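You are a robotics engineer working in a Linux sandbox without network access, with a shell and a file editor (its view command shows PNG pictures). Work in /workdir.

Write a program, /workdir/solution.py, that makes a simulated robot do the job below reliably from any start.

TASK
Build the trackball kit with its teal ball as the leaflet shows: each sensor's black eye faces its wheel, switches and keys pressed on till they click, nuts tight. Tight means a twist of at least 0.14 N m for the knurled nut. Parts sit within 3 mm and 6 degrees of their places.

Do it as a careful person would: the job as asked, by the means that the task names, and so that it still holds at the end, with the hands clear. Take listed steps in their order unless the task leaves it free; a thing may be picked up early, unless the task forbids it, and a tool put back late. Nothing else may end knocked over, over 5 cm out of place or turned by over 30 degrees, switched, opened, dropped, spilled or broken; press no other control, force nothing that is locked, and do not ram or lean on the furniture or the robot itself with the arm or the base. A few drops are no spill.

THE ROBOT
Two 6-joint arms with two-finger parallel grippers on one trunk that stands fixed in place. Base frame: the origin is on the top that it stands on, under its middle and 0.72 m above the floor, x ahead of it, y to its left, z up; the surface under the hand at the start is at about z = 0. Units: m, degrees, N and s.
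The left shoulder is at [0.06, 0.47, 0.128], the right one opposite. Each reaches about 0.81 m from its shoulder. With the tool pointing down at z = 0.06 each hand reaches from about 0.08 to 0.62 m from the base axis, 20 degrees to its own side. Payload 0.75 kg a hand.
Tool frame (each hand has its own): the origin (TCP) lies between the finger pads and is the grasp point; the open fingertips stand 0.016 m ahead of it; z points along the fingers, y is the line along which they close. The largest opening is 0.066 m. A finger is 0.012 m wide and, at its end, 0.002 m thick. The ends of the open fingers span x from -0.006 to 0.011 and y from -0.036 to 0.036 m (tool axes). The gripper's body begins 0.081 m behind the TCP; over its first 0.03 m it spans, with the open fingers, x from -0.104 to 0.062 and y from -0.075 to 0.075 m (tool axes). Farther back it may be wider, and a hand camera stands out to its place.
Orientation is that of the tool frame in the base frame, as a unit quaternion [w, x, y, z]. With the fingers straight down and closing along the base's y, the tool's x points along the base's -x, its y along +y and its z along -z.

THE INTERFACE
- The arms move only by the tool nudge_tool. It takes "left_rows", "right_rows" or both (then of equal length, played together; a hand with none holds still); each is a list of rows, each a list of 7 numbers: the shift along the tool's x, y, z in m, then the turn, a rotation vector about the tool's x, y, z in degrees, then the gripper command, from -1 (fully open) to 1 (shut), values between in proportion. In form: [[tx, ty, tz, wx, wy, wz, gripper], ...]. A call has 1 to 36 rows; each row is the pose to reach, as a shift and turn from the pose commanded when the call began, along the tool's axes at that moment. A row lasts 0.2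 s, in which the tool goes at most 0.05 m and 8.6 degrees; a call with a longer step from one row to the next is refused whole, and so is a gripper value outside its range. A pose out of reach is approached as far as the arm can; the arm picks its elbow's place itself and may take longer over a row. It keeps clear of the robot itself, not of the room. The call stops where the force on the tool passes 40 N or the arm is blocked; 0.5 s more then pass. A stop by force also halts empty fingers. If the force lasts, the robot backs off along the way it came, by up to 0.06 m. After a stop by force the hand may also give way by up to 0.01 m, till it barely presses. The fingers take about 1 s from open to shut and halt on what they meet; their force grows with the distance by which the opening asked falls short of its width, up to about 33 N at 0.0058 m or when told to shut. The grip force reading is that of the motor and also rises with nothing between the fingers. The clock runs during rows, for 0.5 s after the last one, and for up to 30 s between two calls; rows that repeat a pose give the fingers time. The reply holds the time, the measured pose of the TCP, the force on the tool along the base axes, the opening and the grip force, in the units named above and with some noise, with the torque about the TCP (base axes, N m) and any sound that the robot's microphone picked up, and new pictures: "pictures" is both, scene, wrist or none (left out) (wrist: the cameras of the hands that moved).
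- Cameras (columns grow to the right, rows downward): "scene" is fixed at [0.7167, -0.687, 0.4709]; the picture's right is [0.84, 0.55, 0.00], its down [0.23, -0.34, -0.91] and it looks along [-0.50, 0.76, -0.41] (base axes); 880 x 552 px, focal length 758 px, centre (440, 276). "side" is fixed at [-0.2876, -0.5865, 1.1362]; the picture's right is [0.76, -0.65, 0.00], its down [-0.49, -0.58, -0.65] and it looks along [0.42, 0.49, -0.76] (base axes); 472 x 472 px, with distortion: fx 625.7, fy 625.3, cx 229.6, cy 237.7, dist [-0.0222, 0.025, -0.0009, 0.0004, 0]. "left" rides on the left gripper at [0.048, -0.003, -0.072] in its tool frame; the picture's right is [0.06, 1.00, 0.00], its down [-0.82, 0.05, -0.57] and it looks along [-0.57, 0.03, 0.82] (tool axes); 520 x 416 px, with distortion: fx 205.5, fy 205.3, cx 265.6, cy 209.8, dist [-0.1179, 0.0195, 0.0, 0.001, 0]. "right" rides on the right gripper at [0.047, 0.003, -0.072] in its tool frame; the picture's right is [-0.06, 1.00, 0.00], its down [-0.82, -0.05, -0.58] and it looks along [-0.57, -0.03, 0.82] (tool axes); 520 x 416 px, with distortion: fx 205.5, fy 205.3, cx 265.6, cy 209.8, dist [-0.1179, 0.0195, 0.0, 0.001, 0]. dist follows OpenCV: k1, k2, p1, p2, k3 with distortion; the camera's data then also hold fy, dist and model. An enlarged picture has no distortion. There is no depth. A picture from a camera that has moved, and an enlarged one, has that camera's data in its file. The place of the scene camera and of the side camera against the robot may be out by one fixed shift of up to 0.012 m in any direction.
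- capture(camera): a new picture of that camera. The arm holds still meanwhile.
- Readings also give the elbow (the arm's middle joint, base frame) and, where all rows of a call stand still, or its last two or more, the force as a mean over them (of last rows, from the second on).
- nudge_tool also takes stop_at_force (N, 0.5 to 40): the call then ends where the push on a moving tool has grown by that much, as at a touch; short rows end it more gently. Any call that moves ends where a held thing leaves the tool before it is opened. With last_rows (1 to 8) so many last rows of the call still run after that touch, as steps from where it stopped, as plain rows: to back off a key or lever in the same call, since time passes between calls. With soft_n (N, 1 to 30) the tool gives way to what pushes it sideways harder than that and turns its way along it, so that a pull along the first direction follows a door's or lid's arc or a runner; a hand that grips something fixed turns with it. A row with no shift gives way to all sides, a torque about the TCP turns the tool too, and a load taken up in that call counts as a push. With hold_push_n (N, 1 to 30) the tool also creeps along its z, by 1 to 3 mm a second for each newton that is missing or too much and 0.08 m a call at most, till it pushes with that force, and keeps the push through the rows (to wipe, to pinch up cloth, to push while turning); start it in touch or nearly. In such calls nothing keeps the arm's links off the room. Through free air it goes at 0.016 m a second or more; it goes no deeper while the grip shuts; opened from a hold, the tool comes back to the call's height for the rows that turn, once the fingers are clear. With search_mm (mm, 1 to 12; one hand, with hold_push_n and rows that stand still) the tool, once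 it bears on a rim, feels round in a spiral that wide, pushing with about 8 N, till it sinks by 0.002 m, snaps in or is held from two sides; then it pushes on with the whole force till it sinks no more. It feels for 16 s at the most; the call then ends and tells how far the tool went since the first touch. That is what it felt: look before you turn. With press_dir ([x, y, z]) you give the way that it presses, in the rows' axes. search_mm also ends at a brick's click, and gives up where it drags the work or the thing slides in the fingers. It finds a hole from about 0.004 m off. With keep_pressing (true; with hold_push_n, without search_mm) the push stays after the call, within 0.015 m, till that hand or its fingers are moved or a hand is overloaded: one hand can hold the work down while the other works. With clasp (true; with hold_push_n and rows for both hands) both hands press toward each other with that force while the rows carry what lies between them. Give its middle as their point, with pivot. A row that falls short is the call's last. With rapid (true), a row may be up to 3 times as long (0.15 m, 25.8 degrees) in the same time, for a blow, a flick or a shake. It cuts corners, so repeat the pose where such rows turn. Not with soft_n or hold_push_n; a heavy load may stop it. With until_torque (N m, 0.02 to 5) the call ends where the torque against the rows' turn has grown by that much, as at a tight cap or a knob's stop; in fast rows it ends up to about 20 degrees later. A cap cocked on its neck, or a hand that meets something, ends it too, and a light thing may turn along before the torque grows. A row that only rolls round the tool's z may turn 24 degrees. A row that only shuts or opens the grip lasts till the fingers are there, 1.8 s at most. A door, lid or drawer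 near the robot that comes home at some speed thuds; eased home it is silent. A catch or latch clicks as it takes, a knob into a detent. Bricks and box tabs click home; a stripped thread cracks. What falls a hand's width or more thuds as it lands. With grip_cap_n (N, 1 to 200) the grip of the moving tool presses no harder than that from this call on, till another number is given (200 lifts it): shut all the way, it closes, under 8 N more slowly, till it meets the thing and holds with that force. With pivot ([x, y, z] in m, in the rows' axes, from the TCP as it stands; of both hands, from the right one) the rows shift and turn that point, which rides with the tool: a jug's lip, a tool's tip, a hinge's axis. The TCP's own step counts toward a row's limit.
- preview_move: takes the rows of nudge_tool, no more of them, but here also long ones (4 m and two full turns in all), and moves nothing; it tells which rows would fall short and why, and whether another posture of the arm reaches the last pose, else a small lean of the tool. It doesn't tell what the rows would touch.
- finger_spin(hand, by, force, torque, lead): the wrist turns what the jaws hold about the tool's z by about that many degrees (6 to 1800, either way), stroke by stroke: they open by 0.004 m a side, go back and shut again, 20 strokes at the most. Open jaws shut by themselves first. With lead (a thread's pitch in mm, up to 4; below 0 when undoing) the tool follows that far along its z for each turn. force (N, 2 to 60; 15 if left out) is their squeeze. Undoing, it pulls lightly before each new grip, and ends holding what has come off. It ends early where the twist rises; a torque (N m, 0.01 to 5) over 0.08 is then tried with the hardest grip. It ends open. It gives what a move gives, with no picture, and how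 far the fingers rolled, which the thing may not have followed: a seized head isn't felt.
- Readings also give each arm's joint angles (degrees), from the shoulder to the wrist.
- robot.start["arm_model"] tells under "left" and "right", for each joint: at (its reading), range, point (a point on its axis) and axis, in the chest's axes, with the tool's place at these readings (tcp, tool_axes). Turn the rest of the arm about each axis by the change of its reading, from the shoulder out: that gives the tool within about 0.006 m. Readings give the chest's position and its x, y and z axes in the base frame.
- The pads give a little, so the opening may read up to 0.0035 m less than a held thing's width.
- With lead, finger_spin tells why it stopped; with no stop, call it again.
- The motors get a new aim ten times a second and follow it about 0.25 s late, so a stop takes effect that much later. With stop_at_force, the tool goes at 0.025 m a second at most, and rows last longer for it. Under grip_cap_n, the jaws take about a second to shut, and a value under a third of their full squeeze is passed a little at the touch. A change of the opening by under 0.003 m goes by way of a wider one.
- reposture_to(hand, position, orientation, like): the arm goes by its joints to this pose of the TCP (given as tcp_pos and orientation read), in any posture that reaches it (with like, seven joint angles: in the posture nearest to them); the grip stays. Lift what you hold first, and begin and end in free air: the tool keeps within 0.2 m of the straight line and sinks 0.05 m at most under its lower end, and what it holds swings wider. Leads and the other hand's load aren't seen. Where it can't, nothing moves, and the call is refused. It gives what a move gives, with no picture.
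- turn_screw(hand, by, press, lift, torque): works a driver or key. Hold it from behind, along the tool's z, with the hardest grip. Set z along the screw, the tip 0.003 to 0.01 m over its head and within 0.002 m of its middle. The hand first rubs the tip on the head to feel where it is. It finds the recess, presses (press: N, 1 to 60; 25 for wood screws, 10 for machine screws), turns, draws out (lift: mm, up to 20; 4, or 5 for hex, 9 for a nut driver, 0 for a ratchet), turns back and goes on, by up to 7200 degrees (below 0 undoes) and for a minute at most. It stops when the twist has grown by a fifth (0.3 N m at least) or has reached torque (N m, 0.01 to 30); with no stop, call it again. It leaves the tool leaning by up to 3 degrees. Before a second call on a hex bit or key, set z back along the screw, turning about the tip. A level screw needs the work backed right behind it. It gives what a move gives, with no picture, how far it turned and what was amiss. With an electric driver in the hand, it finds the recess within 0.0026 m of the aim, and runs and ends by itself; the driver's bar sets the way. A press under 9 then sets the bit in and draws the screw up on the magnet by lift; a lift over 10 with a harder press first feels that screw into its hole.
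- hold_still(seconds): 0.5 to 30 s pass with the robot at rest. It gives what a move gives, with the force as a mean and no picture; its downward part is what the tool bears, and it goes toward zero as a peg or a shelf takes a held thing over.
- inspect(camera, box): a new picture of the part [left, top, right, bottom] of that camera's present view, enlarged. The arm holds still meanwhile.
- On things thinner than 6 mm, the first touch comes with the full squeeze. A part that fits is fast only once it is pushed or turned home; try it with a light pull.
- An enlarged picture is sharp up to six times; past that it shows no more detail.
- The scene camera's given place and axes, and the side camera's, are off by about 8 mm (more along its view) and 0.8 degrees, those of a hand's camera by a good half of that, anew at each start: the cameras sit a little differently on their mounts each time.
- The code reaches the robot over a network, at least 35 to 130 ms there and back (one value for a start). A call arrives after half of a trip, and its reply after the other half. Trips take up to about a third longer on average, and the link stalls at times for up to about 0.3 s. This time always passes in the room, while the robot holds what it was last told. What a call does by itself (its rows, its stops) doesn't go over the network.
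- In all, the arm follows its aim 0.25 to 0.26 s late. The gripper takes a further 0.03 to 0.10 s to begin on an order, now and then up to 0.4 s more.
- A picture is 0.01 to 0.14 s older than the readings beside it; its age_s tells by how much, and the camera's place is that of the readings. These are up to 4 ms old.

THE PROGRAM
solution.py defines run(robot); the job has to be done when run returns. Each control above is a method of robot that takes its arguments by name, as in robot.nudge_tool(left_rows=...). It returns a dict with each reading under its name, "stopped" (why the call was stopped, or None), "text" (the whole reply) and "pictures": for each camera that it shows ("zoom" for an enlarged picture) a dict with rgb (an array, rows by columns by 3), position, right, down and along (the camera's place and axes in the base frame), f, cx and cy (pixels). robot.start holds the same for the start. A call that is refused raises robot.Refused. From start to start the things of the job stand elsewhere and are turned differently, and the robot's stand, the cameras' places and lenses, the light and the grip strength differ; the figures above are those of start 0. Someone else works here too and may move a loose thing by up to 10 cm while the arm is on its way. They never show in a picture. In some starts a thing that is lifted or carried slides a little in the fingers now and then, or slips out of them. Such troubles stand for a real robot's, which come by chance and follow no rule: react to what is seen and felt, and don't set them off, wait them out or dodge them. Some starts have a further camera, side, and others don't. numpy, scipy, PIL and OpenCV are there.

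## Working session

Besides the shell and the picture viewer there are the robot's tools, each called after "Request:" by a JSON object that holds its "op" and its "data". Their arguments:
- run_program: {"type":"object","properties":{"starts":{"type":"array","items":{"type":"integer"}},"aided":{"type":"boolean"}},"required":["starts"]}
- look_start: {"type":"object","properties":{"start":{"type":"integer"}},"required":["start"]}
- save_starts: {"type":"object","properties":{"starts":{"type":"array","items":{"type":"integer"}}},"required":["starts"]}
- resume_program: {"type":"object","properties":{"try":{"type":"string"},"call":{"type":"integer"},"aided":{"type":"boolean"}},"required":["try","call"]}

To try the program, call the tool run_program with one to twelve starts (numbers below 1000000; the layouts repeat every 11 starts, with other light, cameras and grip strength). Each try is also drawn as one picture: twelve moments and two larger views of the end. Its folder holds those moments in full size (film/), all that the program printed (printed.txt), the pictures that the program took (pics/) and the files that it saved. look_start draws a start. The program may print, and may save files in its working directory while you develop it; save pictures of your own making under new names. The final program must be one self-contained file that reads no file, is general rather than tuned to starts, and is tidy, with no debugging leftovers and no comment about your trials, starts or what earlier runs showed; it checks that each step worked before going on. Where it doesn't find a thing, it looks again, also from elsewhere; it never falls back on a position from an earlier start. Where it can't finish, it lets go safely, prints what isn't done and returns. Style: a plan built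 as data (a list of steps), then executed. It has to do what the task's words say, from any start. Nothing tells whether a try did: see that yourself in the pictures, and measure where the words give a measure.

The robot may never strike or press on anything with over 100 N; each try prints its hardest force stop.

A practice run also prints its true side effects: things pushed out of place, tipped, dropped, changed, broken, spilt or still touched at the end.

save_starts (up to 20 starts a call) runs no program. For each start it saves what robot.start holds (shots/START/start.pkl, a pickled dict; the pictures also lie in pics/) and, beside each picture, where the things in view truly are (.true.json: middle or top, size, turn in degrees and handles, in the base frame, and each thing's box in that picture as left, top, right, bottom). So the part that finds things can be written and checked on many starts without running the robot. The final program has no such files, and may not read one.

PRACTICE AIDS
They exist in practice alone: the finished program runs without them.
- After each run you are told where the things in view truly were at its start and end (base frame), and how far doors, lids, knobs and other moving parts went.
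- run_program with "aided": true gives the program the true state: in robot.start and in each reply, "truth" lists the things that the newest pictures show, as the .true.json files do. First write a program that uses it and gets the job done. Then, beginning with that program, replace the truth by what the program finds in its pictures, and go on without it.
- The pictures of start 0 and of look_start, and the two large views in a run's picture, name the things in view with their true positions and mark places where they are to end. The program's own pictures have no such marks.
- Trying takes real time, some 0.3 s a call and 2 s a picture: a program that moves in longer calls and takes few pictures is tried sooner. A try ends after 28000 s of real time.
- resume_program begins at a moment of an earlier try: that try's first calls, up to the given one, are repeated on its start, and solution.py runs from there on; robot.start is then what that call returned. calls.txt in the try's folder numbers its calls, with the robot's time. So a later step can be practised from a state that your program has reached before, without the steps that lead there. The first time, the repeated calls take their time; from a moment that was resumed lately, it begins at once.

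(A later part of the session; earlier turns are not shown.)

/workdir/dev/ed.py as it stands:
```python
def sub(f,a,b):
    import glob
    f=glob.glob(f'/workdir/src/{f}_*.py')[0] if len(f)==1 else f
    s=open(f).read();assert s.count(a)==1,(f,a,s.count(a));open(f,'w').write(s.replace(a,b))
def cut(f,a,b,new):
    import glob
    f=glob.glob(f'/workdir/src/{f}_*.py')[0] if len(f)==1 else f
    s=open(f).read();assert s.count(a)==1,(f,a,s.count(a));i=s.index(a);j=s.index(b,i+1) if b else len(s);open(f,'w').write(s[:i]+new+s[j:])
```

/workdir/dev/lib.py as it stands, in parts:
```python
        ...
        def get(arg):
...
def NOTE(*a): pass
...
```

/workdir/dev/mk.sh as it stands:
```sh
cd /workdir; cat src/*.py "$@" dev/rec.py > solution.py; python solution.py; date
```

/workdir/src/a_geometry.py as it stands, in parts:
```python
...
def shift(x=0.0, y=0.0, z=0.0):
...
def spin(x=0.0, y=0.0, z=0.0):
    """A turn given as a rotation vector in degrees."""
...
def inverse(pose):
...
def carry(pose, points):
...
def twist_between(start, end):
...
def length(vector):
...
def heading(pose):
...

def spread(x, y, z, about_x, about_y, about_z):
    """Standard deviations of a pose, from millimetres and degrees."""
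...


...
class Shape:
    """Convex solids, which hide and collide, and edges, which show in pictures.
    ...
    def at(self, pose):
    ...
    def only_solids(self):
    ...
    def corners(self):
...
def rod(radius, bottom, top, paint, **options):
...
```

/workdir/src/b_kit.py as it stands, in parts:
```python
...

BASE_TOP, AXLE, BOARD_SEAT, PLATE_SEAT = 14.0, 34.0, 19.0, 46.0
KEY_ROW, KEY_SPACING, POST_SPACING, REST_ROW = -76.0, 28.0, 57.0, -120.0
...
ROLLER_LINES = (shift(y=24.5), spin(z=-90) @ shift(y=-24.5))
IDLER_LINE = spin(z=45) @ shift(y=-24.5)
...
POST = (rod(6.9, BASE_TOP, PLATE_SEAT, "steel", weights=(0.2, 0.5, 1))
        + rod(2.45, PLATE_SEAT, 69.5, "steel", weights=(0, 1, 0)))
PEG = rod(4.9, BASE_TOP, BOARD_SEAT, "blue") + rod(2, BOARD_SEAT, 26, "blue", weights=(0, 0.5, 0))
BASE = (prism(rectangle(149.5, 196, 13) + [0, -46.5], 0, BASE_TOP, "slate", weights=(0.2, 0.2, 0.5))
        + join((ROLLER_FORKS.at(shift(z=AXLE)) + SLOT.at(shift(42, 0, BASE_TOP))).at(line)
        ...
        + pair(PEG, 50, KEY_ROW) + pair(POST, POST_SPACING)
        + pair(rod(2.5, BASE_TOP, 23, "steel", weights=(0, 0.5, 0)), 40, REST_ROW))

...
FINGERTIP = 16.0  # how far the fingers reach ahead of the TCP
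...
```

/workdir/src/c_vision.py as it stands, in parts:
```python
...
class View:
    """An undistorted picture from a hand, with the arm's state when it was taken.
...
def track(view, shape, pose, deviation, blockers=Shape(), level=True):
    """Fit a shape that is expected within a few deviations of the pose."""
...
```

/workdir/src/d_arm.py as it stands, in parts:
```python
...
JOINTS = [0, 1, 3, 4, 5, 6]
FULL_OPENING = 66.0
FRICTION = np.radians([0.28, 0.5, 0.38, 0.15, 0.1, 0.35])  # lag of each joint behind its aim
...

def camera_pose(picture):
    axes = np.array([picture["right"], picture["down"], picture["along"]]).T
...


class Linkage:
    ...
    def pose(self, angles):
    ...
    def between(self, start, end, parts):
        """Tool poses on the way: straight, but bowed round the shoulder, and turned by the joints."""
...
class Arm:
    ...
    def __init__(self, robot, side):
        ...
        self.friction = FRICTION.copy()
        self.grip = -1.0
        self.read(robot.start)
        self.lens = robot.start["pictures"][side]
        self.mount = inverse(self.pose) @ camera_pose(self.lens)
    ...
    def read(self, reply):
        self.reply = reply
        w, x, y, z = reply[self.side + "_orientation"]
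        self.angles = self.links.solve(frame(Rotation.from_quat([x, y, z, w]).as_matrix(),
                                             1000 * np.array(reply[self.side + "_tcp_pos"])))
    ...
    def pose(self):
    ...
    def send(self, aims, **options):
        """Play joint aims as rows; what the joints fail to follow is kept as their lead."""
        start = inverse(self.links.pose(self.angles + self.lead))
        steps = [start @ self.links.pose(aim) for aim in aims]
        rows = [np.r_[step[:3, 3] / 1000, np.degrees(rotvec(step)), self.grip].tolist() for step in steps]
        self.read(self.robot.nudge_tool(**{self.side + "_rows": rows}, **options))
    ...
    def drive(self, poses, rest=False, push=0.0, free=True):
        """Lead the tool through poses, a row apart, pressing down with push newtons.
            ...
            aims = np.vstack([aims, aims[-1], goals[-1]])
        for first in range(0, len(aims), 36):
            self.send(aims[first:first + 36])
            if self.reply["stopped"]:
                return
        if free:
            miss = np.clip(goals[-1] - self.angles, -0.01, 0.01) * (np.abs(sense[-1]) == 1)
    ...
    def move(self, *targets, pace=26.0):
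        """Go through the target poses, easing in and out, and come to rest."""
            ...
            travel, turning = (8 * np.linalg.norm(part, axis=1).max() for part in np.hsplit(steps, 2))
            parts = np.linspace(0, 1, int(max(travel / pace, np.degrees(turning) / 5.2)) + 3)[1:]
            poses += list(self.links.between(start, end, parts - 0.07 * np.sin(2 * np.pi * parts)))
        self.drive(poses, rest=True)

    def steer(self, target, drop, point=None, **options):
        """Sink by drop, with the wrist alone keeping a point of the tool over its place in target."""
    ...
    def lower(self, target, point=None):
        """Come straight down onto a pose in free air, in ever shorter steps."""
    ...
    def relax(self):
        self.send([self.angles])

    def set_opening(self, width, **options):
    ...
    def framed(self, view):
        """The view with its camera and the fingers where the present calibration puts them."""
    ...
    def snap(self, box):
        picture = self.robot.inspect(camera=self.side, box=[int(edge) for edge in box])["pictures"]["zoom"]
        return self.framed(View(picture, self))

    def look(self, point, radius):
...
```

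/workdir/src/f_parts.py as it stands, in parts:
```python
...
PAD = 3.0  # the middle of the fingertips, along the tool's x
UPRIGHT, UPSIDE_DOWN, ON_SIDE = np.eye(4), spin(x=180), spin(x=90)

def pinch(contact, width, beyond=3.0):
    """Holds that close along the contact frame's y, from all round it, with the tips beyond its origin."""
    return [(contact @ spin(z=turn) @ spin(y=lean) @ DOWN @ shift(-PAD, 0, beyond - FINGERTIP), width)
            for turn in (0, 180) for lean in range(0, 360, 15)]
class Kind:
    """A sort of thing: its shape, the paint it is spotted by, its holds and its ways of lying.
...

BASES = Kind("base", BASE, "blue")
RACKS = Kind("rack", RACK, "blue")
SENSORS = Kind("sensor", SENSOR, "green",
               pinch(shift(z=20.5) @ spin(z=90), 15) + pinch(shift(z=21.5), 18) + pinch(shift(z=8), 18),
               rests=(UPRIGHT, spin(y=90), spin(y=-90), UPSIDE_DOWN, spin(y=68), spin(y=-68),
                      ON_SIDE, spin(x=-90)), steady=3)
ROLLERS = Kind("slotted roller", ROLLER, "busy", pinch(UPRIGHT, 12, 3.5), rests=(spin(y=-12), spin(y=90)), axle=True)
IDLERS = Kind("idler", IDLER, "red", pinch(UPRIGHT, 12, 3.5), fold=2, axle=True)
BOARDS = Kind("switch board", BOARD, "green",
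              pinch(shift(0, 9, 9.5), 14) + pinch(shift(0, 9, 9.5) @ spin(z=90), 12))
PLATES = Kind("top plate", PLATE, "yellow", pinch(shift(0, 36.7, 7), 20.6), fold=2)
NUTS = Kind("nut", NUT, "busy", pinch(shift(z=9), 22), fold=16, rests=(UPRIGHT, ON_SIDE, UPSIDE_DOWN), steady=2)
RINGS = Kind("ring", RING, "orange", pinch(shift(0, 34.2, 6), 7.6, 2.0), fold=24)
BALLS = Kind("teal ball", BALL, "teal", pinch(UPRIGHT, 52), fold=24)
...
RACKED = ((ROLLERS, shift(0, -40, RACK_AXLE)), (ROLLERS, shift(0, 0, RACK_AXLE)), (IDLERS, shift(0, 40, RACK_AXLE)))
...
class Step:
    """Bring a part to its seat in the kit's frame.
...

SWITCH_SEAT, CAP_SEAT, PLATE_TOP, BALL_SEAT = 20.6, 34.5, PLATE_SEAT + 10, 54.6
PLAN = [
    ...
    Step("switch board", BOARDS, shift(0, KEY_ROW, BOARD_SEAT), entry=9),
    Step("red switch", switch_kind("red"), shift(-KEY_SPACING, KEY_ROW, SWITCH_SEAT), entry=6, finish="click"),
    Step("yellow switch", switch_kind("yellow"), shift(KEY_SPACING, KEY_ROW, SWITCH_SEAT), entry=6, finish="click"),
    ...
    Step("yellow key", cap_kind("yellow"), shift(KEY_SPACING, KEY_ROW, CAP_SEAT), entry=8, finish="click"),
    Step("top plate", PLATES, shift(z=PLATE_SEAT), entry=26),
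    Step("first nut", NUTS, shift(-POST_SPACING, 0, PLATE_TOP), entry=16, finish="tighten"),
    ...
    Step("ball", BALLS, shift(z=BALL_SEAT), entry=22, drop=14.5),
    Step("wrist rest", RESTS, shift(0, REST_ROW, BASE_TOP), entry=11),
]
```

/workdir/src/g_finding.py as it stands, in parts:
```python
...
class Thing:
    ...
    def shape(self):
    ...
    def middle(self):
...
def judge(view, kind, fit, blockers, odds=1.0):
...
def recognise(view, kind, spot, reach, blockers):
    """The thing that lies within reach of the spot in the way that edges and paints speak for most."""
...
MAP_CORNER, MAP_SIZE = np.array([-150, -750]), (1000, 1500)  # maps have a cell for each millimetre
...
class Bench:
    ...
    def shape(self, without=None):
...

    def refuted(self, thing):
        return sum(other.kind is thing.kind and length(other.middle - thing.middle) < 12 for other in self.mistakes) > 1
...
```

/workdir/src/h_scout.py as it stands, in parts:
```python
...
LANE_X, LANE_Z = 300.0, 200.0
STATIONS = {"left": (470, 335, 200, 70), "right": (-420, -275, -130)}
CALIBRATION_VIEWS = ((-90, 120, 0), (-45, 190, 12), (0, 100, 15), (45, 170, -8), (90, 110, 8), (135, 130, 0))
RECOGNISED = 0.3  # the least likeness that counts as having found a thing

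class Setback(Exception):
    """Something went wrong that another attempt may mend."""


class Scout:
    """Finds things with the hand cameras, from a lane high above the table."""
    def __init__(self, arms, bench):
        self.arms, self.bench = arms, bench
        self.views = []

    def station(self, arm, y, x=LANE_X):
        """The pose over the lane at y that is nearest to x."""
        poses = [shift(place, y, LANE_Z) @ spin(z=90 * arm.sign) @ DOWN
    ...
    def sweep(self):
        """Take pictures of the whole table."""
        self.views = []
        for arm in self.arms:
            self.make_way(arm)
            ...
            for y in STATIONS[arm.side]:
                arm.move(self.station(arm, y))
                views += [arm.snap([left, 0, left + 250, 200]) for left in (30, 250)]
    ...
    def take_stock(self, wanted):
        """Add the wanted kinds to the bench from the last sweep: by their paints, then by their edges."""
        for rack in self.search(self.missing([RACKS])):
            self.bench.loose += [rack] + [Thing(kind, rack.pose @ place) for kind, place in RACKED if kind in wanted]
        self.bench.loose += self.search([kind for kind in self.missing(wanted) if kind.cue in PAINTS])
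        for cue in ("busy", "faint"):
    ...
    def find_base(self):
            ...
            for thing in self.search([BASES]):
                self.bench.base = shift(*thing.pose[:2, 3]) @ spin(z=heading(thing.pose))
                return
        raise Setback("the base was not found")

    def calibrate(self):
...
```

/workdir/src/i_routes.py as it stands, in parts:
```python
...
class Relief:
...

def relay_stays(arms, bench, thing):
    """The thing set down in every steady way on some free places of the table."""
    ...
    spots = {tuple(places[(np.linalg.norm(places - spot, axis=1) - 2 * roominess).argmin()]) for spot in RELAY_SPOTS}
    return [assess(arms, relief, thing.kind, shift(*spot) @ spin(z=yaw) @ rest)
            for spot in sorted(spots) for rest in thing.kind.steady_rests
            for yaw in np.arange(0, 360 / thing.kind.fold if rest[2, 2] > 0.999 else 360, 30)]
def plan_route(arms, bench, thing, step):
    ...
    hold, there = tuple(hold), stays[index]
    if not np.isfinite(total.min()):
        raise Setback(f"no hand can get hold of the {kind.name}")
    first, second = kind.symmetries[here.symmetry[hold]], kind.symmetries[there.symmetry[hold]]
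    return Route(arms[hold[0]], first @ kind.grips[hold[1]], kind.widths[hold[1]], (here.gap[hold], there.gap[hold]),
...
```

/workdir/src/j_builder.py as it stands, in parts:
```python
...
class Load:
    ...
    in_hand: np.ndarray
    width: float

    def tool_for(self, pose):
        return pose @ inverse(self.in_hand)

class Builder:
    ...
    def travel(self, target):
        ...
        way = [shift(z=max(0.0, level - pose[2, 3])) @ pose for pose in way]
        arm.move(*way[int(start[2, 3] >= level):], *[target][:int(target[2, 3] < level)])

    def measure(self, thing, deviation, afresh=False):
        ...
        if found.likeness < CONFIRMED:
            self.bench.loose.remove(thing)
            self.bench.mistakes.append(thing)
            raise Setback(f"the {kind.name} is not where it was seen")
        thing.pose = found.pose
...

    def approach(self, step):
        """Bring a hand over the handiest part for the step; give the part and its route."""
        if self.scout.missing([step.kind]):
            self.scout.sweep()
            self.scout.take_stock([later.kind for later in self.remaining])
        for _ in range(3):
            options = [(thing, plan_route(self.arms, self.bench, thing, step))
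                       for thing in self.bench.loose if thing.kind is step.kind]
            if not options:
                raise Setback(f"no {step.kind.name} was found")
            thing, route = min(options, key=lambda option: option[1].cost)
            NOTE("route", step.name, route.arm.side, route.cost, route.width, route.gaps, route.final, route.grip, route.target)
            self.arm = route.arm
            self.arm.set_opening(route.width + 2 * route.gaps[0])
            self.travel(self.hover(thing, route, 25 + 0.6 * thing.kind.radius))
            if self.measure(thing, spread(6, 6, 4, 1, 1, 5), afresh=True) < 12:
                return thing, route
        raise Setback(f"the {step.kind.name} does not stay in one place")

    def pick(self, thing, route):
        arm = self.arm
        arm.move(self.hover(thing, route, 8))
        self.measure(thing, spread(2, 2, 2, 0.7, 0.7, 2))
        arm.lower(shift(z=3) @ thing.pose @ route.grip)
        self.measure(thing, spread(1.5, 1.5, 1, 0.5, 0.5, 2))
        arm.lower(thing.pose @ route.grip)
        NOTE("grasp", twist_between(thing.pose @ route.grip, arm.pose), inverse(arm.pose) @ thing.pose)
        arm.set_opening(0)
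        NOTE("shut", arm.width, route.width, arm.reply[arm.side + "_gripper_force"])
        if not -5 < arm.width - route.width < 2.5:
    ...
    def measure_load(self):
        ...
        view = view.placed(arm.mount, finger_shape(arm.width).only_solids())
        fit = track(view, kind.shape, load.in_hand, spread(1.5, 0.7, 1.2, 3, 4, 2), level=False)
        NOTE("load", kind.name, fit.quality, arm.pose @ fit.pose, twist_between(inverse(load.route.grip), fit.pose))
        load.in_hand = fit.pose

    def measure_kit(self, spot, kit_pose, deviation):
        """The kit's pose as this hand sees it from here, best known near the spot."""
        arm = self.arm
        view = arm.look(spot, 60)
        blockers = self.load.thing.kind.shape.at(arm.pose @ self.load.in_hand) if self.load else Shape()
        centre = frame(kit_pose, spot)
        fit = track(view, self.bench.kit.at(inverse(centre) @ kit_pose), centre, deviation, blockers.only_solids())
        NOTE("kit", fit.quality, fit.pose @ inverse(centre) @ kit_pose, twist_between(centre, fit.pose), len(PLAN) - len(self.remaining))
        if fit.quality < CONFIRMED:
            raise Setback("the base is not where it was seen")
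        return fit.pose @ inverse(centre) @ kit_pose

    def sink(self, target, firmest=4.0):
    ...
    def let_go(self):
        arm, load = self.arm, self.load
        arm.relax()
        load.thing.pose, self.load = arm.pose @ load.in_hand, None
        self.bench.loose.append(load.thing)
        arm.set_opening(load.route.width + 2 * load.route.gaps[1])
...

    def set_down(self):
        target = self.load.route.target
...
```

```bash
cd /workdir/dev; python - <<'E'
from ed import *
sub('b',"BASE_TOP, AXLE, BOARD_SEAT, PLATE_SEAT = 14.0, 34.0, 19.0, 46.0","BASE_TOP, AXLE, BOARD_SEAT, PLATE_SEAT = 15.5, 35.5, 20.5, 47.5")
sub('b',"rod(2.45, PLATE_SEAT, 69.5,","rod(2.45, PLATE_SEAT, 71,")
sub('b',"rod(2, BOARD_SEAT, 26,","rod(2, BOARD_SEAT, 27.5,")
sub('b',"+ [0, -46.5], 0, BASE_TOP,","+ [0, -46.5], 1.5, BASE_TOP,")
sub('b',"rod(2.5, BASE_TOP, 23,","rod(2.5, BASE_TOP, 24.5,")
sub('f',"def pinch(contact, width, beyond=3.0):","def pinch(contact, width, beyond=3.0, pad=PAD):")
sub('f',"shift(-PAD, 0, beyond - FINGERTIP)","shift(-pad, 0, beyond - FINGERTIP)")
sub('f','''"busy", pinch(UPRIGHT, 12, 3.5), rests=''','''"busy", DRUM_HOLDS, rests=''')
sub('f','''"red", pinch(UPRIGHT, 12, 3.5), fold''','''"red", DRUM_HOLDS, fold''')
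sub('f','''BASES = Kind(''','''DRUM_HOLDS = pinch(UPRIGHT, 12, pad=3.5)
BASES = Kind(''')
sub('f','''pinch(shift(z=9), 22), fold=16, rests''','''pinch(shift(z=9), 22, pad=0), fold=16,
            rests''')
cut('f',"SWITCH_SEAT, CAP_SEAT, PLATE_TOP, BALL_SEAT =",'    Step("red switch"','''SENSOR_SEAT, ROLLER_SEAT, SWITCH_SEAT, CAP_SEAT, PLATE_TOP, BALL_SEAT = 16.0, 34.7, 23.3, 37.0, 57.8, 55.3
PLAN = [
    Step("first sensor", SENSORS, ROLLER_LINES[0] @ shift(42, 0, SENSOR_SEAT), entry=14),
    Step("second sensor", SENSORS, ROLLER_LINES[1] @ shift(42, 0, SENSOR_SEAT), entry=14),
    Step("first roller", ROLLERS, ROLLER_LINES[0] @ shift(z=ROLLER_SEAT), entry=11),
    Step("second roller", ROLLERS, ROLLER_LINES[1] @ shift(z=ROLLER_SEAT), entry=11),
    Step("idler", IDLERS, IDLER_LINE @ shift(z=ROLLER_SEAT), entry=11),
    Step("switch board", BOARDS, shift(0, KEY_ROW, BOARD_SEAT + 0.5), entry=9),
''')
sub('f','shift(z=PLATE_SEAT), entry=26','shift(z=PLATE_TOP - 10), entry=26')
sub('f','shift(0, REST_ROW, BASE_TOP)','shift(0, REST_ROW, BASE_TOP + 0.5)')

# arm
sub('d','''def camera_pose(picture):''','''class Setback(Exception):
    """Something went wrong that another attempt may mend."""


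def camera_pose(picture):''')
sub('h','''class Setback(Exception):
    """Something went wrong that another attempt may mend."""


''','')
sub('d','''        self.grip = -1.0
        self.read''','''        self.grip = -1.0
        self.heard = ""
        self.read''')
sub('d','''        self.reply = reply
''','''        self.reply = reply
        self.heard += reply.get("heard") or ""
''')
sub('d','''        start = inverse(self.links.pose(self.angles + self.lead))
        steps = [start @ self.links.pose(aim) for aim in aims]
''','''        start, steps = inverse(self.links.pose(self.angles + self.lead)), []
        for first, second in itertools.pairwise((self.angles + self.lead, *aims)):
            stride = twist_between(self.links.pose(first), self.links.pose(second))
            count = int(max(length(stride[:3]) / 44, np.degrees(length(stride[3:])) / 7.6)) + 1
            steps += [start @ self.links.pose(aim) for aim in np.linspace(first, second, count + 1)[1:]]
''')
sub('d','''        for first in range(0, len(aims), 36):
            self.send(aims[first:first + 36])
            if self.reply["stopped"]:
                return
''','''        for part in np.array_split(aims, len(aims) // 31 + 1):
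            if self.send(part)["stopped"]:
                raise Setback(self.reply["stopped"])
''')
sub('d','''        self.send([self.angles])
''','''        """Take the strain off the motors, so that the arm does not creep on."""
        self.send([self.angles - 0.3 * np.clip(self.lead, -self.friction, self.friction) * BIG_JOINTS])
''')
sub('d','''FULL_OPENING = 66.0''','''BIG_JOINTS = np.array([1, 1, 1, 0, 0, 0])
FULL_OPENING = 66.0''')

# scout
sub('h','''        self.views = []

    def station''','''        self.views = []
        self.vantages = itertools.cycle(VANTAGES)

    def station''')
sub('h','''CALIBRATION_VIEWS =''','''VANTAGES = ((0, 0), (50, -60), (-50, 40))  # successive sweeps are shifted ahead and outward by these
CALIBRATION_VIEWS =''')
sub('h','''        """Take pictures of the whole table."""
        self.views = []
''','''        """Take pictures of the whole table, from other places than the last time."""
        self.views, (ahead, outward) = [], next(self.vantages)
''')
sub('h','''arm.move(self.station(arm, y))''','''arm.move(self.station(arm, y + arm.sign * outward, LANE_X + ahead))''')
sub('h','''        """Add the wanted kinds to the bench from the last sweep: by their paints, then by their edges."""
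        for rack in self.search(self.missing([RACKS])):
            self.bench.loose += [rack] + [Thing(kind, rack.pose @ place) for kind, place in RACKED if kind in wanted]
''','''        """Find the wanted kinds anew in the last sweep: on the rack, by their paints, then by their edges."""
        self.bench.loose = []
        for rack in self.search([RACKS]):
            racked = [Thing(kind, rack.pose @ place) for kind, place in RACKED if kind in wanted]
            self.bench.loose.append(rack)
            for thing, view in zip(racked, self.close_ups([(thing.middle, thing.kind.radius) for thing in racked])):
                blockers = rack.shape.only_solids()
                fit = track(view, thing.kind.shape, thing.pose, spread(3, 3, 2, 1, 1, 2), blockers)
                thing = judge(view, thing.kind, fit, blockers)
                NOTE("racked", thing.kind.name, thing.likeness)
                self.bench.loose += [thing] * (thing.likeness > RECOGNISED)
''')
sub('h','''                self.bench.base = shift(*thing.pose[:2, 3]) @ spin(z=heading(thing.pose))
                return
        raise Setback("the base was not found")
''','''                self.bench.base = levelled(thing.pose)
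                return
        raise Setback("the base was not found")

    def follow_base(self):
        """Find the kit, as far as it is built, in the neighbourhood of its last place."""
        kind = Kind("kit", self.bench.kit, "blue")
        for reach in (130, 20):
            spot = carry(self.bench.base, kind.middle)
            [view] = self.close_ups([(spot, kind.radius + reach)])
            thing = recognise(view, kind, spot, reach, Shape())
            NOTE("info", "follow", thing.likeness, twist_between(self.bench.base, thing.pose))
            if thing.likeness < RECOGNISED:
                raise Setback("the base was not found")
            self.bench.base = levelled(thing.pose)
''')
sub('a','''def spread(''','''def levelled(pose):
    return shift(*pose[:2, 3]) @ spin(z=heading(pose))


def spread(''')

# routes
cut('i','def relay_stays(','    return [assess(arms, relief','''def free_spots(relief, kind, wishes):
    """For each wished place on the table, a roomy one near it."""
    space = cv2.distanceTransform(np.uint8(relief.exact + relief.clutter == 0), cv2.DIST_L2, 3)
    places = np.argwhere(space > kind.radius + 12)
    roominess = np.minimum(space[tuple(places.T)], kind.radius + 55)
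    places = places[:, ::-1] + MAP_CORNER
    return sorted({tuple(places[(np.linalg.norm(places - wish, axis=1) - 2 * roominess).argmin()]) for wish in wishes})


def relay_stays(arms, bench, thing):
    """The thing set down in every steady way on some free places of the table."""
    relief = Relief(bench.shape(without=thing), bench.clutter)
''')
sub('i',"for spot in sorted(spots) for rest","for spot in free_spots(relief, thing.kind, RELAY_SPOTS) for rest")
E
grep -n "RELAY_SPOTS\|MAP_CORNER" ../src/*.py | head -20
```

```text
../src/g_finding.py:105:MAP_CORNER, MAP_SIZE = np.array([-150, -750]), (1000, 1500)  # maps have a cell for each millimetre
../src/g_finding.py:111:    return np.clip(np.round(points[..., :2] - MAP_CORNER), 0, np.array(MAP_SIZE) - 1).astype(np.int32)
../src/g_finding.py:130:        warp = cv2.getPerspectiveTransform(corners, np.float32(view.on_level(corners, 12)[:, :2] - MAP_CORNER))
../src/g_finding.py:140:    return [(np.r_[middle + MAP_CORNER, 12], radius - gap) for middle, radius in circles]
../src/i_routes.py:7:RELAY_SPOTS = ((190, 0), (250, 60), (250, -60), (330, 200), (330, -200))
../src/i_routes.py:96:    places = places[:, ::-1] + MAP_CORNER
../src/i_routes.py:104:            for spot in free_spots(relief, thing.kind, RELAY_SPOTS) for rest in thing.kind.steady_rests
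```

```bash
cd /workdir/dev; python - <<'E'
from ed import *
sub('d','''        picture = self.robot.inspect(camera=self.side, box=[int(edge) for edge in box])["pictures"]["zoom"]
        return self.framed(View(picture, self))
''','''        reply = self.robot.inspect(camera=self.side, box=[int(edge) for edge in box])
        self.heard += reply.get("heard") or ""
        return self.framed(View(reply["pictures"]["zoom"], self))
''')
sub('j','''        arm.move(*way[int(start[2, 3] >= level):], *[target][:int(target[2, 3] < level)])
''','''        arm.move(*way, target)
''')
sub('d','''            parts = np.linspace(0, 1, int(max(travel / pace, np.degrees(turning) / 5.2)) + 3)[1:]
            poses += list(self.links.between(start, end, parts - 0.07 * np.sin(2 * np.pi * parts)))
        self.drive(poses, rest=True)
''','''            rows = max(travel / pace, np.degrees(turning) / 5.2)
            parts = np.linspace(0, 1, int(rows) + 3 * (rows > 0.01))[1:]
            poses += list(self.links.between(start, end, parts - 0.07 * np.sin(2 * np.pi * parts)))
        if poses:
            self.drive(poses, rest=True)
''')
cut('j','    def approach(','    def pick(','''    def approach(self, step):
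        """Bring a hand over the handiest part for the step; give the part and its route."""
        if self.scout.missing([step.kind]):
            self.scout.follow_base()
            self.scout.sweep()
            self.scout.take_stock([later.kind for later in self.remaining])
            NOTE('loose',[(t.kind.name,t.likeness,t.pose) for t in self.bench.loose])
        for _ in range(3):
            things = [thing for thing in self.bench.loose if thing.kind is step.kind]
            if not things:
                raise Setback(f"no {step.kind.name} was found")
            astray = [thing for thing in things if length((thing.pose - self.bench.base @ step.seat)[:3, 3]) < 25]
            options = [(thing, plan_route(self.arms, self.bench, thing, step)) for thing in astray or things]
            thing, route = min(options, key=lambda option: option[1].cost)
            if not np.isfinite(route.cost):
                self.bench.discard(thing)
                raise Setback(f"no hand can get hold of the {step.kind.name}")
            NOTE("route", step.name, route.arm.side, route.cost, route.width, route.gaps, route.final, route.grip, route.target)
            self.arm = route.arm
            self.arm.set_opening(route.width + 2 * route.gaps[0])
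            self.travel(self.hover(thing, route, 25 + 0.6 * thing.kind.radius))
            if self.measure(thing, spread(6, 6, 3, 1, 1, 5), afresh=True) < 12:
                return thing, route
        raise Setback(f"the {step.kind.name} does not stay in one place")

''')
sub('i','''    if not np.isfinite(total.min()):
        raise Setback(f"no hand can get hold of the {kind.name}")
''','')
sub('j','''            self.bench.loose.remove(thing)
            self.bench.mistakes.append(thing)
''','''            self.bench.discard(thing)
''')
sub('g','''    def refuted(''','''    def discard(self, thing):
        self.loose.remove(thing)
        self.mistakes.append(thing)

    def refuted(''')
sub('j','''        arm.set_opening(0)
''','''        arm.relax()
        arm.set_opening(0)
''')
cut('j','        fit = track(view, kind.shape, load.in_hand, spread(1.5','    def measure_kit(','''        fit = track(view, kind.shape, load.in_hand, spread(1.5, 0.7, 1.2, 3, 4, 2), level=False)
        if fit.quality < load.quality - 0.08:
            pivot = shift(PAD, 0, FINGERTIP - 3)
            guesses = [pivot @ spin(y=swing) @ inverse(pivot) @ load.in_hand for swing in range(-36, 37, 9)]
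            fits = [track(view, kind.shape, guess, spread(4, 0.7, 3, 3, 5, 2), level=False) for guess in guesses]
            fit = max([fit] + [other for other in fits if other.quality > fit.quality + 0.06], key=lambda f: f.quality)
        NOTE("load", kind.name, fit.quality, arm.pose @ fit.pose, twist_between(inverse(load.route.grip), fit.pose))
        if fit.quality < CONFIRMED:
            raise Setback(f"the {kind.name} is not seen well in the fingers")
        load.in_hand, load.quality = fit.pose, fit.quality

''')
sub('j','''    width: float

    def tool_for''','''    width: float
    quality: float = 0.75

    def tool_for''')
sub('j','''        if fit.quality < CONFIRMED:
            raise Setback("the base is not where it was seen")
''','''        if fit.quality < CONFIRMED:
            self.bench.loose = [thing for thing in self.bench.loose if thing.kind is not self.remaining[0].kind]
            raise Setback("the base is not where it was seen")
''')
cut('j','    def set_down(',None,'''    def set_down(self, target):
        self.travel(self.load.tool_for(shift(z=20) @ target))
        self.check_hold()
        self.arm.move(self.load.tool_for(shift(z=9) @ target))
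        self.sink(target, firmest=2)
        self.let_go()

    def insert(self, step, seat):
        """Line the load up over its seat by sight and lower it in; give the kit's pose as seen from here."""
        arm, load, kit_pose = self.arm, self.load, self.bench.base
        self.travel(load.tool_for(shift(z=step.entry + 25) @ kit_pose @ seat))
        self.measure_load()
        kit_pose = self.measure_kit((kit_pose @ seat)[:3, 3], kit_pose, spread(3, 3, 1.5, 0.5, 0.5, 1.5))
        arm.heard = ""
        for _ in range(4):
            arm.move(load.tool_for(shift(z=step.entry + 14) @ kit_pose @ seat))
            arm.lower(load.tool_for(shift(z=step.entry + 6) @ kit_pose @ seat), load.in_hand[:3, 3])
            self.measure_load()
            kit_pose = self.measure_kit((kit_pose @ seat)[:3, 3], kit_pose, spread(1, 1, 1, 0.4, 0.4, 0.7))
            target = shift(z=step.drop) @ kit_pose @ seat
            if step.kind is BALLS:
                arm.lower(load.tool_for(target))
                return kit_pose
            self.sink(target)
            self.measure_load()
            left = arm.pose[2, 3] - load.tool_for(target)[2, 3]
            NOTE("info", "left", left, arm.heard)
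            if left < (step.entry - 2.5 if step.finish else 2.5) and (step.finish != "click" or self.press(target)):
                return kit_pose
            arm.move(shift(z=step.entry + 5 - left) @ arm.pose, pace=5)
        raise Setback(f"the {step.name} does not go in")

    def press(self, target):
        """Press the load down ever harder until it has clicked."""
        arm, load = self.arm, self.load
        for force in (7, 10, 14, 18, 23):
            if "snap" not in arm.heard and "click" not in arm.heard:
                arm.steer(load.tool_for(target), 2.0, load.in_hand[:3, 3], push=force, free=False)
                NOTE("press", force, inverse(target) @ arm.pose @ load.in_hand, arm.reply["text"])
        return "snap" in arm.heard or "click" in arm.heard

    def tighten(self):
        arm = self.arm
        for _ in range(6):
            reply = arm.read(self.robot.finger_spin(hand=arm.side, by=1800, force=20, torque=0.2, lead=2))
            NOTE("spin", reply["text"], arm.pose @ self.load.in_hand)
            if reply["stopped"]:
                break
        arm.lead, arm.grip = np.zeros(6), 1 - 2 * arm.width / FULL_OPENING

    def check_seat(self, thing, step, seat, kit_pose):
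        thing.pose = kit_pose @ seat
        self.arm.move(shift(z=10 + 0.4 * thing.kind.radius) @ self.arm.pose)
        kit_pose = self.measure_kit(thing.pose[:3, 3], kit_pose, spread(2, 2, 1, 0.4, 0.4, 1), thing.shape)
        self.bench.base = levelled(kit_pose)
        thing.pose = kit_pose @ seat
        self.measure(thing, spread(2, 2, 1, 3, 3, 3))
        error = twist_between(seat, inverse(kit_pose) @ thing.pose)
        NOTE("seated", step.name, error)
        if length(error[:3]) > 4.5 or length(error[3:]) > np.radians(8):
            print(step.name, "off", np.round(error, 2))

    def carry_out(self, step):
        for _ in range(5):
            thing, route = self.approach(step)
            self.pick(thing, route)
            if route.final:
                break
            self.measure_load()
            self.set_down(route.target)
        else:
            raise Setback(f"the {step.name} could not be turned the right way")
        seat = shift(z=-step.drop) @ inverse(self.bench.base) @ route.target
        kit_pose = self.insert(step, seat)
        if step.finish == "tighten":
            self.tighten()
        self.let_go()
        self.check_seat(thing, step, seat, kit_pose)
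        self.bench.loose.remove(thing)
        self.bench.kit += thing.kind.shape.at(seat)

    def recover(self):
        """Get the hand clear, with any load set down on a free place of the table."""
        arm = self.arm
        if not self.load:
            arm.set_opening(arm.width + 8)
        arm.move(shift(z=np.clip(130 - arm.pose[2, 3], 0, 30)) @ arm.pose, pace=6)
        if self.load:
            thing = self.load.thing
            [spot] = free_spots(Relief(self.bench.shape(), self.bench.clutter), thing.kind, [thing.middle[:2]])
            self.set_down(shift(*(spot - thing.middle[:2]), -thing.shape.corners()[:, 2].min()) @ thing.pose)

    def build(self):
        self.scout.calibrate()
        self.scout.take_stock([step.kind for step in self.remaining])
        NOTE('loose',[(t.kind.name,t.likeness,t.pose) for t in self.bench.loose]); cv2.imwrite('clutter.png',np.uint8(np.clip(self.bench.clutter*2,0,255)))
        while self.remaining:
            step = self.remaining[0]
            for _ in range(3):
                try:
                    self.carry_out(step)
                    break
                except Setback as setback:
                    print(f"{step.name}: {setback}")
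                    NOTE("setback", str(setback))
                    try:
                        self.recover()
                    except Setback as setback:
                        print('recover', setback)
            self.remaining.pop(0)


def run(robot):
    builder = Builder(robot)
    builder.build()
    builder.scout.make_way()
''')
sub('j','''    def measure_kit(self, spot, kit_pose, deviation):''','''    def measure_kit(self, spot, kit_pose, deviation, blockers=None):''')
sub('j','''        blockers = self.load.thing.kind.shape.at(arm.pose @ self.load.in_hand) if self.load else Shape()
''','''        blockers = blockers or self.load.thing.kind.shape.at(arm.pose @ self.load.in_hand)
''')
E
cat pl.py; cd ..; sh dev/mk.sh; time python dev/pl.py 1 6 9
```

```text
from lib import *
import time
def truth_bench(st):
    r=Rb();r.start=st;arms=[Arm(r,h) for h in('left','right')];b=Bench(arms);sw=['red switch','yellow switch']
    for t in st['truth']:
        nm=TN[t['name']];nm=sw.pop() if nm=='switch' else 'red key' if nm=='key' else nm;k=KINDS[nm]
        P=shift(*np.array(t['centre'])*1e3)@spin(z=t['yaw'])@spin(x=t['tilt'] if nm=='sensor' else 0)@shift(*-k.middle)
        if nm=='base': P[2,3]=0;b.base=P
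        else: b.loose.append(Thing(k,P))
        if nm=='idler': b.loose.append(Thing(RACKS,P@shift(0,-40,-32)))
    return arms,b
if __name__=='__main__':
  for s in map(int,sys.argv[1:]):
    arms,b=truth_bench(loadrun(f'011_start{s}')[1]);print('---',s,end=' ')
    for step in PLAN:
        th=[t for t in b.loose if t.kind is step.kind]
        if th:
            th=th[0];print('|',step.name.split()[-1],end=' ')
            for leg in range(5):
                t0=time.time()
                try: r=plan_route(arms,b,th,step)
                except Setback: print('NONE',end=' ');break
                ln=lambda T:round(np.degrees(np.arccos(np.clip(-(T@r.grip)[2,2],-1,1))))
                print(f'{r.arm.side[0]}{r.cost:.0f}'+(f' t{ln(th.pose)}/{ln(r.target)}' if ln(th.pose)+ln(r.target) else '')+(f' g{r.gaps[0]:.0f}/{r.gaps[1]:.0f}' if min(r.gaps)<7 else '')+(f' w{r.width}' if step.kind is SENSORS else '')+(f' >{r.target[:2,3].round()} {time.time()-t0:.1f}s' if not r.final else ''),end=' ')
                th.pose=r.target
                if r.final: break
            b.loose.remove(th)
        b.kit=b.kit+step.kind.shape.at(step.seat)
    print()
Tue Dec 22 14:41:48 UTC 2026Traceback (most recent call last):
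  File "/workdir/dev/pl.py", line 14, in <module>
    arms,b=truth_bench(loadrun(f'011_start{s}')[1]);print('---',s,end=' ')
                       ~~~~~~~^^^^^^^^^^^^^^^^^
  File "/workdir/dev/lib.py", line 49, in loadrun
    st,log,notes=pickle.load(open(d+'/log.pkl','rb'));return d,st,log,notes
                             ~~~~^^^^^^^^^^^^^^^^^^^
FileNotFoundError: [Errno 2] No such file or directory: '/workdir/runs/011_start1/log.pkl'

real	0m0.458s
user	0m0.635s
sys	0m0.020s
```

```bash
cd /workdir; time python dev/pl.py 100 105 108; sh dev/mk.sh; grep -c "" solution.py
```

```text
--- 100 | sensor l46 t45/45 w18 >[ 200. -143.] 3.3s r24 t45/45 w18 >[ 200. -143.] 3.2s r3 w18 | sensor r3 w18 | roller l3 | roller l4 g7/4 | idler l3 | board r3 | switch r2 | switch l2 | key l2 | plate l3 | nut l2 | nut l14 >[136.   0.] 1.0s r2 | ring l2 | ball r11 t15/15 g7/2 | rest r2 
--- 105 | sensor l3 g7/4 w15 | sensor l2 w18 | roller l2 | roller l3 g7/4 | idler l3 | board r2 | switch r2 | switch r16 t30/30 | key l6 | plate l3 | nut l2 | nut l4 | ring l2 | ball r6 g7/2 | rest r2 
--- 108 | sensor l4 w18 | sensor l3 w18 | roller l4 | roller l4 g7/4 | idler l3 | board l3 | switch l2 | switch l2 | key l2 | plate l2 | nut l19 t15/15 >[388. 245.] 1.0s l3 | nut l3 | ring l2 | ball r10 t15/15 g7/2 | rest r13 >[164. -33.] 0.8s l2 
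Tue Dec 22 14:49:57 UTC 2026
1656
real	0m14.749s
user	0m14.318s
sys	0m0.429s
```

Request:
{"op": "run_program", "data": {"starts": [100,101,102,103,105,108], "aided": true}}

```text
start 100: the program ran to its end; ended at 1942 s after 1108 calls; force stops 0; side effects: none; picture: runs/018_start100/film.png
truly, at the start (base frame, m): trackball base middle [0.305, 0.0, 0.036], turned -90.0 degrees; slotted roller middle [0.237, 0.209, 0.032], turned -90.0 degrees; slotted roller middle [0.277, 0.209, 0.032], turned -90.0 degrees; idler roller middle [0.317, 0.218, 0.032], turned -90.0 degrees; wheel sensor middle [0.485, 0.217, 0.015], turned 40.0 degrees; wheel sensor middle [0.304, -0.205, 0.015], turned -85.0 degrees; top plate middle [0.495, 0.228, 0.008], turned 165.0 degrees; thumb wheel ring middle [0.438, 0.382, 0.005], turned 137.0 degrees; resin ball middle [0.406, -0.171, 0.033], turned -77.0 degrees; switch board middle [0.058, -0.144, 0.007], turned 117.0 degrees; wrist rest middle [0.4, -0.361, 0.012], turned 120.0 degrees; knurled nut middle [0.093, -0.034, 0.008], turned -136.0 degrees; knurled nut middle [0.129, 0.234, 0.008], turned 99.0 degrees; key switch middle [0.368, 0.16, 0.011], turned 178.0 degrees; key switch middle [0.281, -0.135, 0.011], turned -155.0 degrees; key cap middle [0.146, 0.007, 0.008], turned -122.0 degrees
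truly, at the end (base frame, m): trackball base middle [0.305, 0.0, 0.036], turned -90.0 degrees; slotted roller middle [0.342, 0.024, 0.035], turned 180.0 degrees; slotted roller middle [0.376, -0.01, 0.035], turned -90.0 degrees; idler roller middle [0.335, -0.018, 0.035], turned -45.0 degrees; wheel sensor middle [0.137, 0.096, 0.008], turned 180.0 degrees; wheel sensor middle [0.375, -0.043, 0.031], turned -91.0 degrees; top plate middle [0.352, -0.001, 0.056], turned 90.0 degrees; thumb wheel ring middle [0.352, -0.002, 0.063], turned 51.0 degrees; resin ball middle [0.352, -0.001, 0.056], turned 138.0 degrees; switch board middle [0.276, 0.0, 0.028], turned -90.0 degrees; wrist rest middle [0.23, 0.001, 0.028], turned -90.0 degrees; knurled nut middle [0.352, 0.056, 0.07], turned 85.0 degrees; knurled nut middle [0.351, -0.058, 0.069], turned 9.0 degrees; key switch middle [0.276, 0.028, 0.034], turned 89.0 degrees; key switch middle [0.276, -0.028, 0.034], turned -90.0 degrees; key cap middle [0.276, 0.028, 0.046], turned 180.0 degrees
second sensor: the sensor is not where it was seen
second sensor: the sensor is not where it was seen
second sensor: no hand can get hold of the sensor

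start 101: the program ran to its end; ended at 1366 s after 858 calls; force stops 0; side effects: none; picture: runs/018_start101/film.png
truly, at the start (base frame, m): trackball base middle [0.295, -0.009, 0.036], turned -93.0 degrees; slotted roller middle [0.237, 0.235, 0.032], turned -83.0 degrees; slotted roller middle [0.276, 0.24, 0.032], turned -83.0 degrees; idler roller middle [0.315, 0.255, 0.032], turned -83.0 degrees; wheel sensor middle [0.32, 0.342, 0.015], turned 125.0 degrees; wheel sensor middle [0.182, 0.286, 0.015], turned 93.0 degrees; top plate middle [0.417, 0.164, 0.008], turned -86.0 degrees; thumb wheel ring middle [0.417, 0.353, 0.005], turned 33.0 degrees; resin ball middle [0.268, -0.189, 0.026], turned -94.0 degrees; switch board middle [0.126, -0.032, 0.007], turned -60.0 degrees; wrist rest middle [0.348, -0.181, 0.012], turned -83.0 degrees; knurled nut middle [0.124, 0.14, 0.008], turned 26.0 degrees; knurled nut middle [0.113, 0.085, 0.008], turned -105.0 degrees; key switch middle [0.241, -0.123, 0.011], turned 108.0 degrees; key switch middle [0.316, -0.295, 0.011], turned 102.0 degrees; key cap middle [0.493, -0.267, 0.008], turned 46.0 degrees
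truly, at the end (base frame, m): trackball base middle [0.294, -0.012, 0.036], turned -93.0 degrees; slotted roller middle [0.333, 0.011, 0.035], turned 177.0 degrees; slotted roller middle [0.365, -0.025, 0.035], turned -93.0 degrees; idler roller middle [0.322, -0.031, 0.035], turned -49.0 degrees; wheel sensor middle [0.363, -0.058, 0.031], turned -93.0 degrees; wheel sensor middle [0.301, 0.012, 0.031], turned 177.0 degrees; top plate middle [0.341, -0.015, 0.056], turned -93.0 degrees; thumb wheel ring middle [0.096, -0.007, 0.038], turned 165.0 degrees; resin ball middle [0.341, -0.015, 0.056], turned -83.0 degrees; switch board middle [0.266, -0.01, 0.028], turned -93.0 degrees; wrist rest middle [0.22, -0.008, 0.028], turned -93.0 degrees; knurled nut middle [0.338, -0.071, 0.07], turned 15.0 degrees; knurled nut middle [0.344, 0.042, 0.07], turned 131.0 degrees; key switch middle [0.267, 0.018, 0.034], turned 87.0 degrees; key switch middle [0.264, -0.038, 0.034], turned 177.0 degrees; key cap middle [0.267, 0.018, 0.046], turned 87.0 degrees
first nut off [-1.45 -1.62  1.17 -0.01 -0.03  0.18]
ball: the teal ball is not where it was seen
ball: the base was not found
ball: the base was not found

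start 102: the program did not end by itself; ended at 198 s after 157 calls; force stops 0; side effects: none; picture: runs/018_start102/film.png
truly, at the start (base frame, m): trackball base middle [0.283, -0.001, 0.036], turned -91.0 degrees; slotted roller middle [0.179, 0.233, 0.032], turned -81.0 degrees; slotted roller middle [0.218, 0.239, 0.032], turned -81.0 degrees; idler roller middle [0.256, 0.255, 0.032], turned -81.0 degrees; wheel sensor middle [0.295, -0.173, 0.015], turned 130.0 degrees; wheel sensor middle [0.374, 0.123, 0.025], turned 170.0 degrees; top plate middle [0.362, 0.18, 0.008], turned -90.0 degrees; thumb wheel ring middle [0.503, 0.271, 0.005], turned -142.0 degrees; resin ball middle [0.201, -0.17, 0.026], turned 60.0 degrees; switch board middle [0.046, -0.113, 0.007], turned 165.0 degrees; wrist rest middle [0.079, -0.258, 0.012], turned 154.0 degrees; knurled nut middle [0.396, 0.286, 0.008], turned 68.0 degrees; knurled nut middle [0.109, 0.103, 0.008], turned 0.0 degrees; key switch middle [0.407, 0.079, 0.011], turned -24.0 degrees; key switch middle [0.292, -0.119, 0.011], turned -35.0 degrees; key cap middle [0.39, -0.249, 0.008], turned 21.0 degrees
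truly, at the end (base frame, m): trackball base middle [0.283, -0.001, 0.036], turned -91.0 degrees; slotted roller middle [0.179, 0.233, 0.032], turned -81.0 degrees; slotted roller middle [0.218, 0.239, 0.032], turned -81.0 degrees; idler roller middle [0.256, 0.255, 0.032], turned -81.0 degrees; wheel sensor middle [0.295, -0.173, 0.015], turned 130.0 degrees; wheel sensor middle [0.374, 0.123, 0.025], turned 170.0 degrees; top plate middle [0.362, 0.18, 0.008], turned -90.0 degrees; thumb wheel ring middle [0.503, 0.271, 0.005], turned -142.0 degrees; resin ball middle [0.201, -0.17, 0.026], turned 60.0 degrees; switch board middle [0.046, -0.113, 0.007], turned 165.0 degrees; wrist rest middle [0.079, -0.258, 0.012], turned 154.0 degrees; knurled nut middle [0.396, 0.286, 0.008], turned 68.0 degrees; knurled nut middle [0.109, 0.103, 0.008], turned 0.0 degrees; key switch middle [0.407, 0.079, 0.011], turned -24.0 degrees; key switch middle [0.292, -0.119, 0.011], turned -35.0 degrees; key cap middle [0.39, -0.249, 0.008], turned 21.0 degrees

start 103: the simulator could not run this start; take another

start 105: the program ran to its end; ended at 1712 s after 1179 calls; force stops 0; side effects: none; picture: runs/018_start105/film.png
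truly, at the start (base frame, m): trackball base middle [0.305, -0.035, 0.036], turned 1.0 degrees; slotted roller middle [0.246, 0.231, 0.032], turned -78.0 degrees; slotted roller middle [0.285, 0.239, 0.032], turned -78.0 degrees; idler roller middle [0.322, 0.257, 0.032], turned -78.0 degrees; wheel sensor middle [0.412, 0.353, 0.015], turned 27.0 degrees; wheel sensor middle [0.138, 0.087, 0.015], turned -47.0 degrees; top plate middle [0.101, 0.263, 0.008], turned -107.0 degrees; thumb wheel ring middle [0.368, 0.445, 0.005], turned 13.0 degrees; resin ball middle [0.293, -0.249, 0.026], turned 14.0 degrees; switch board middle [0.136, -0.22, 0.007], turned -19.0 degrees; wrist rest middle [0.425, -0.296, 0.012], turned 123.0 degrees; knurled nut middle [0.469, 0.192, 0.008], turned 115.0 degrees; knurled nut middle [0.214, 0.351, 0.008], turned -178.0 degrees; key switch middle [0.058, -0.049, 0.011], turned -59.0 degrees; key switch middle [0.344, -0.192, 0.011], turned -74.0 degrees; key cap middle [0.412, 0.196, 0.008], turned -133.0 degrees
truly, at the end (base frame, m): trackball base middle [0.305, -0.035, 0.036], turned 1.0 degrees; slotted roller middle [0.28, 0.003, 0.035], turned -89.0 degrees; slotted roller middle [0.314, 0.036, 0.035], turned 1.0 degrees; idler roller middle [0.323, -0.005, 0.035], turned -134.0 degrees; wheel sensor middle [0.347, 0.036, 0.031], turned 1.0 degrees; wheel sensor middle [0.28, -0.03, 0.031], turned -89.0 degrees; top plate middle [0.305, 0.012, 0.056], turned 1.0 degrees; thumb wheel ring middle [0.316, -0.155, 0.014], turned -54.0 degrees; resin ball middle [0.305, 0.012, 0.056], turned 168.0 degrees; switch board middle [0.306, -0.065, 0.028], turned 1.0 degrees; wrist rest middle [0.431, -0.283, 0.012], turned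 124.0 degrees; knurled nut middle [0.248, 0.011, 0.07], turned 119.0 degrees; knurled nut middle [0.362, 0.012, 0.07], turned 83.0 degrees; key switch middle [0.278, -0.065, 0.034], turned -180.0 degrees; key switch middle [0.334, -0.064, 0.034], turned 1.0 degrees; key cap middle [0.278, -0.065, 0.046], turned 0.0 degrees
ring: the ring is not where it was seen
ball: the base is not where it was seen
ball: the base was not found
ball: the base was not found
wrist rest: the wrist rest does not go in
wrist rest: the wrist rest does not go in
wrist rest: the wrist rest does not go in

start 108: the simulator could not run this start; take another
```

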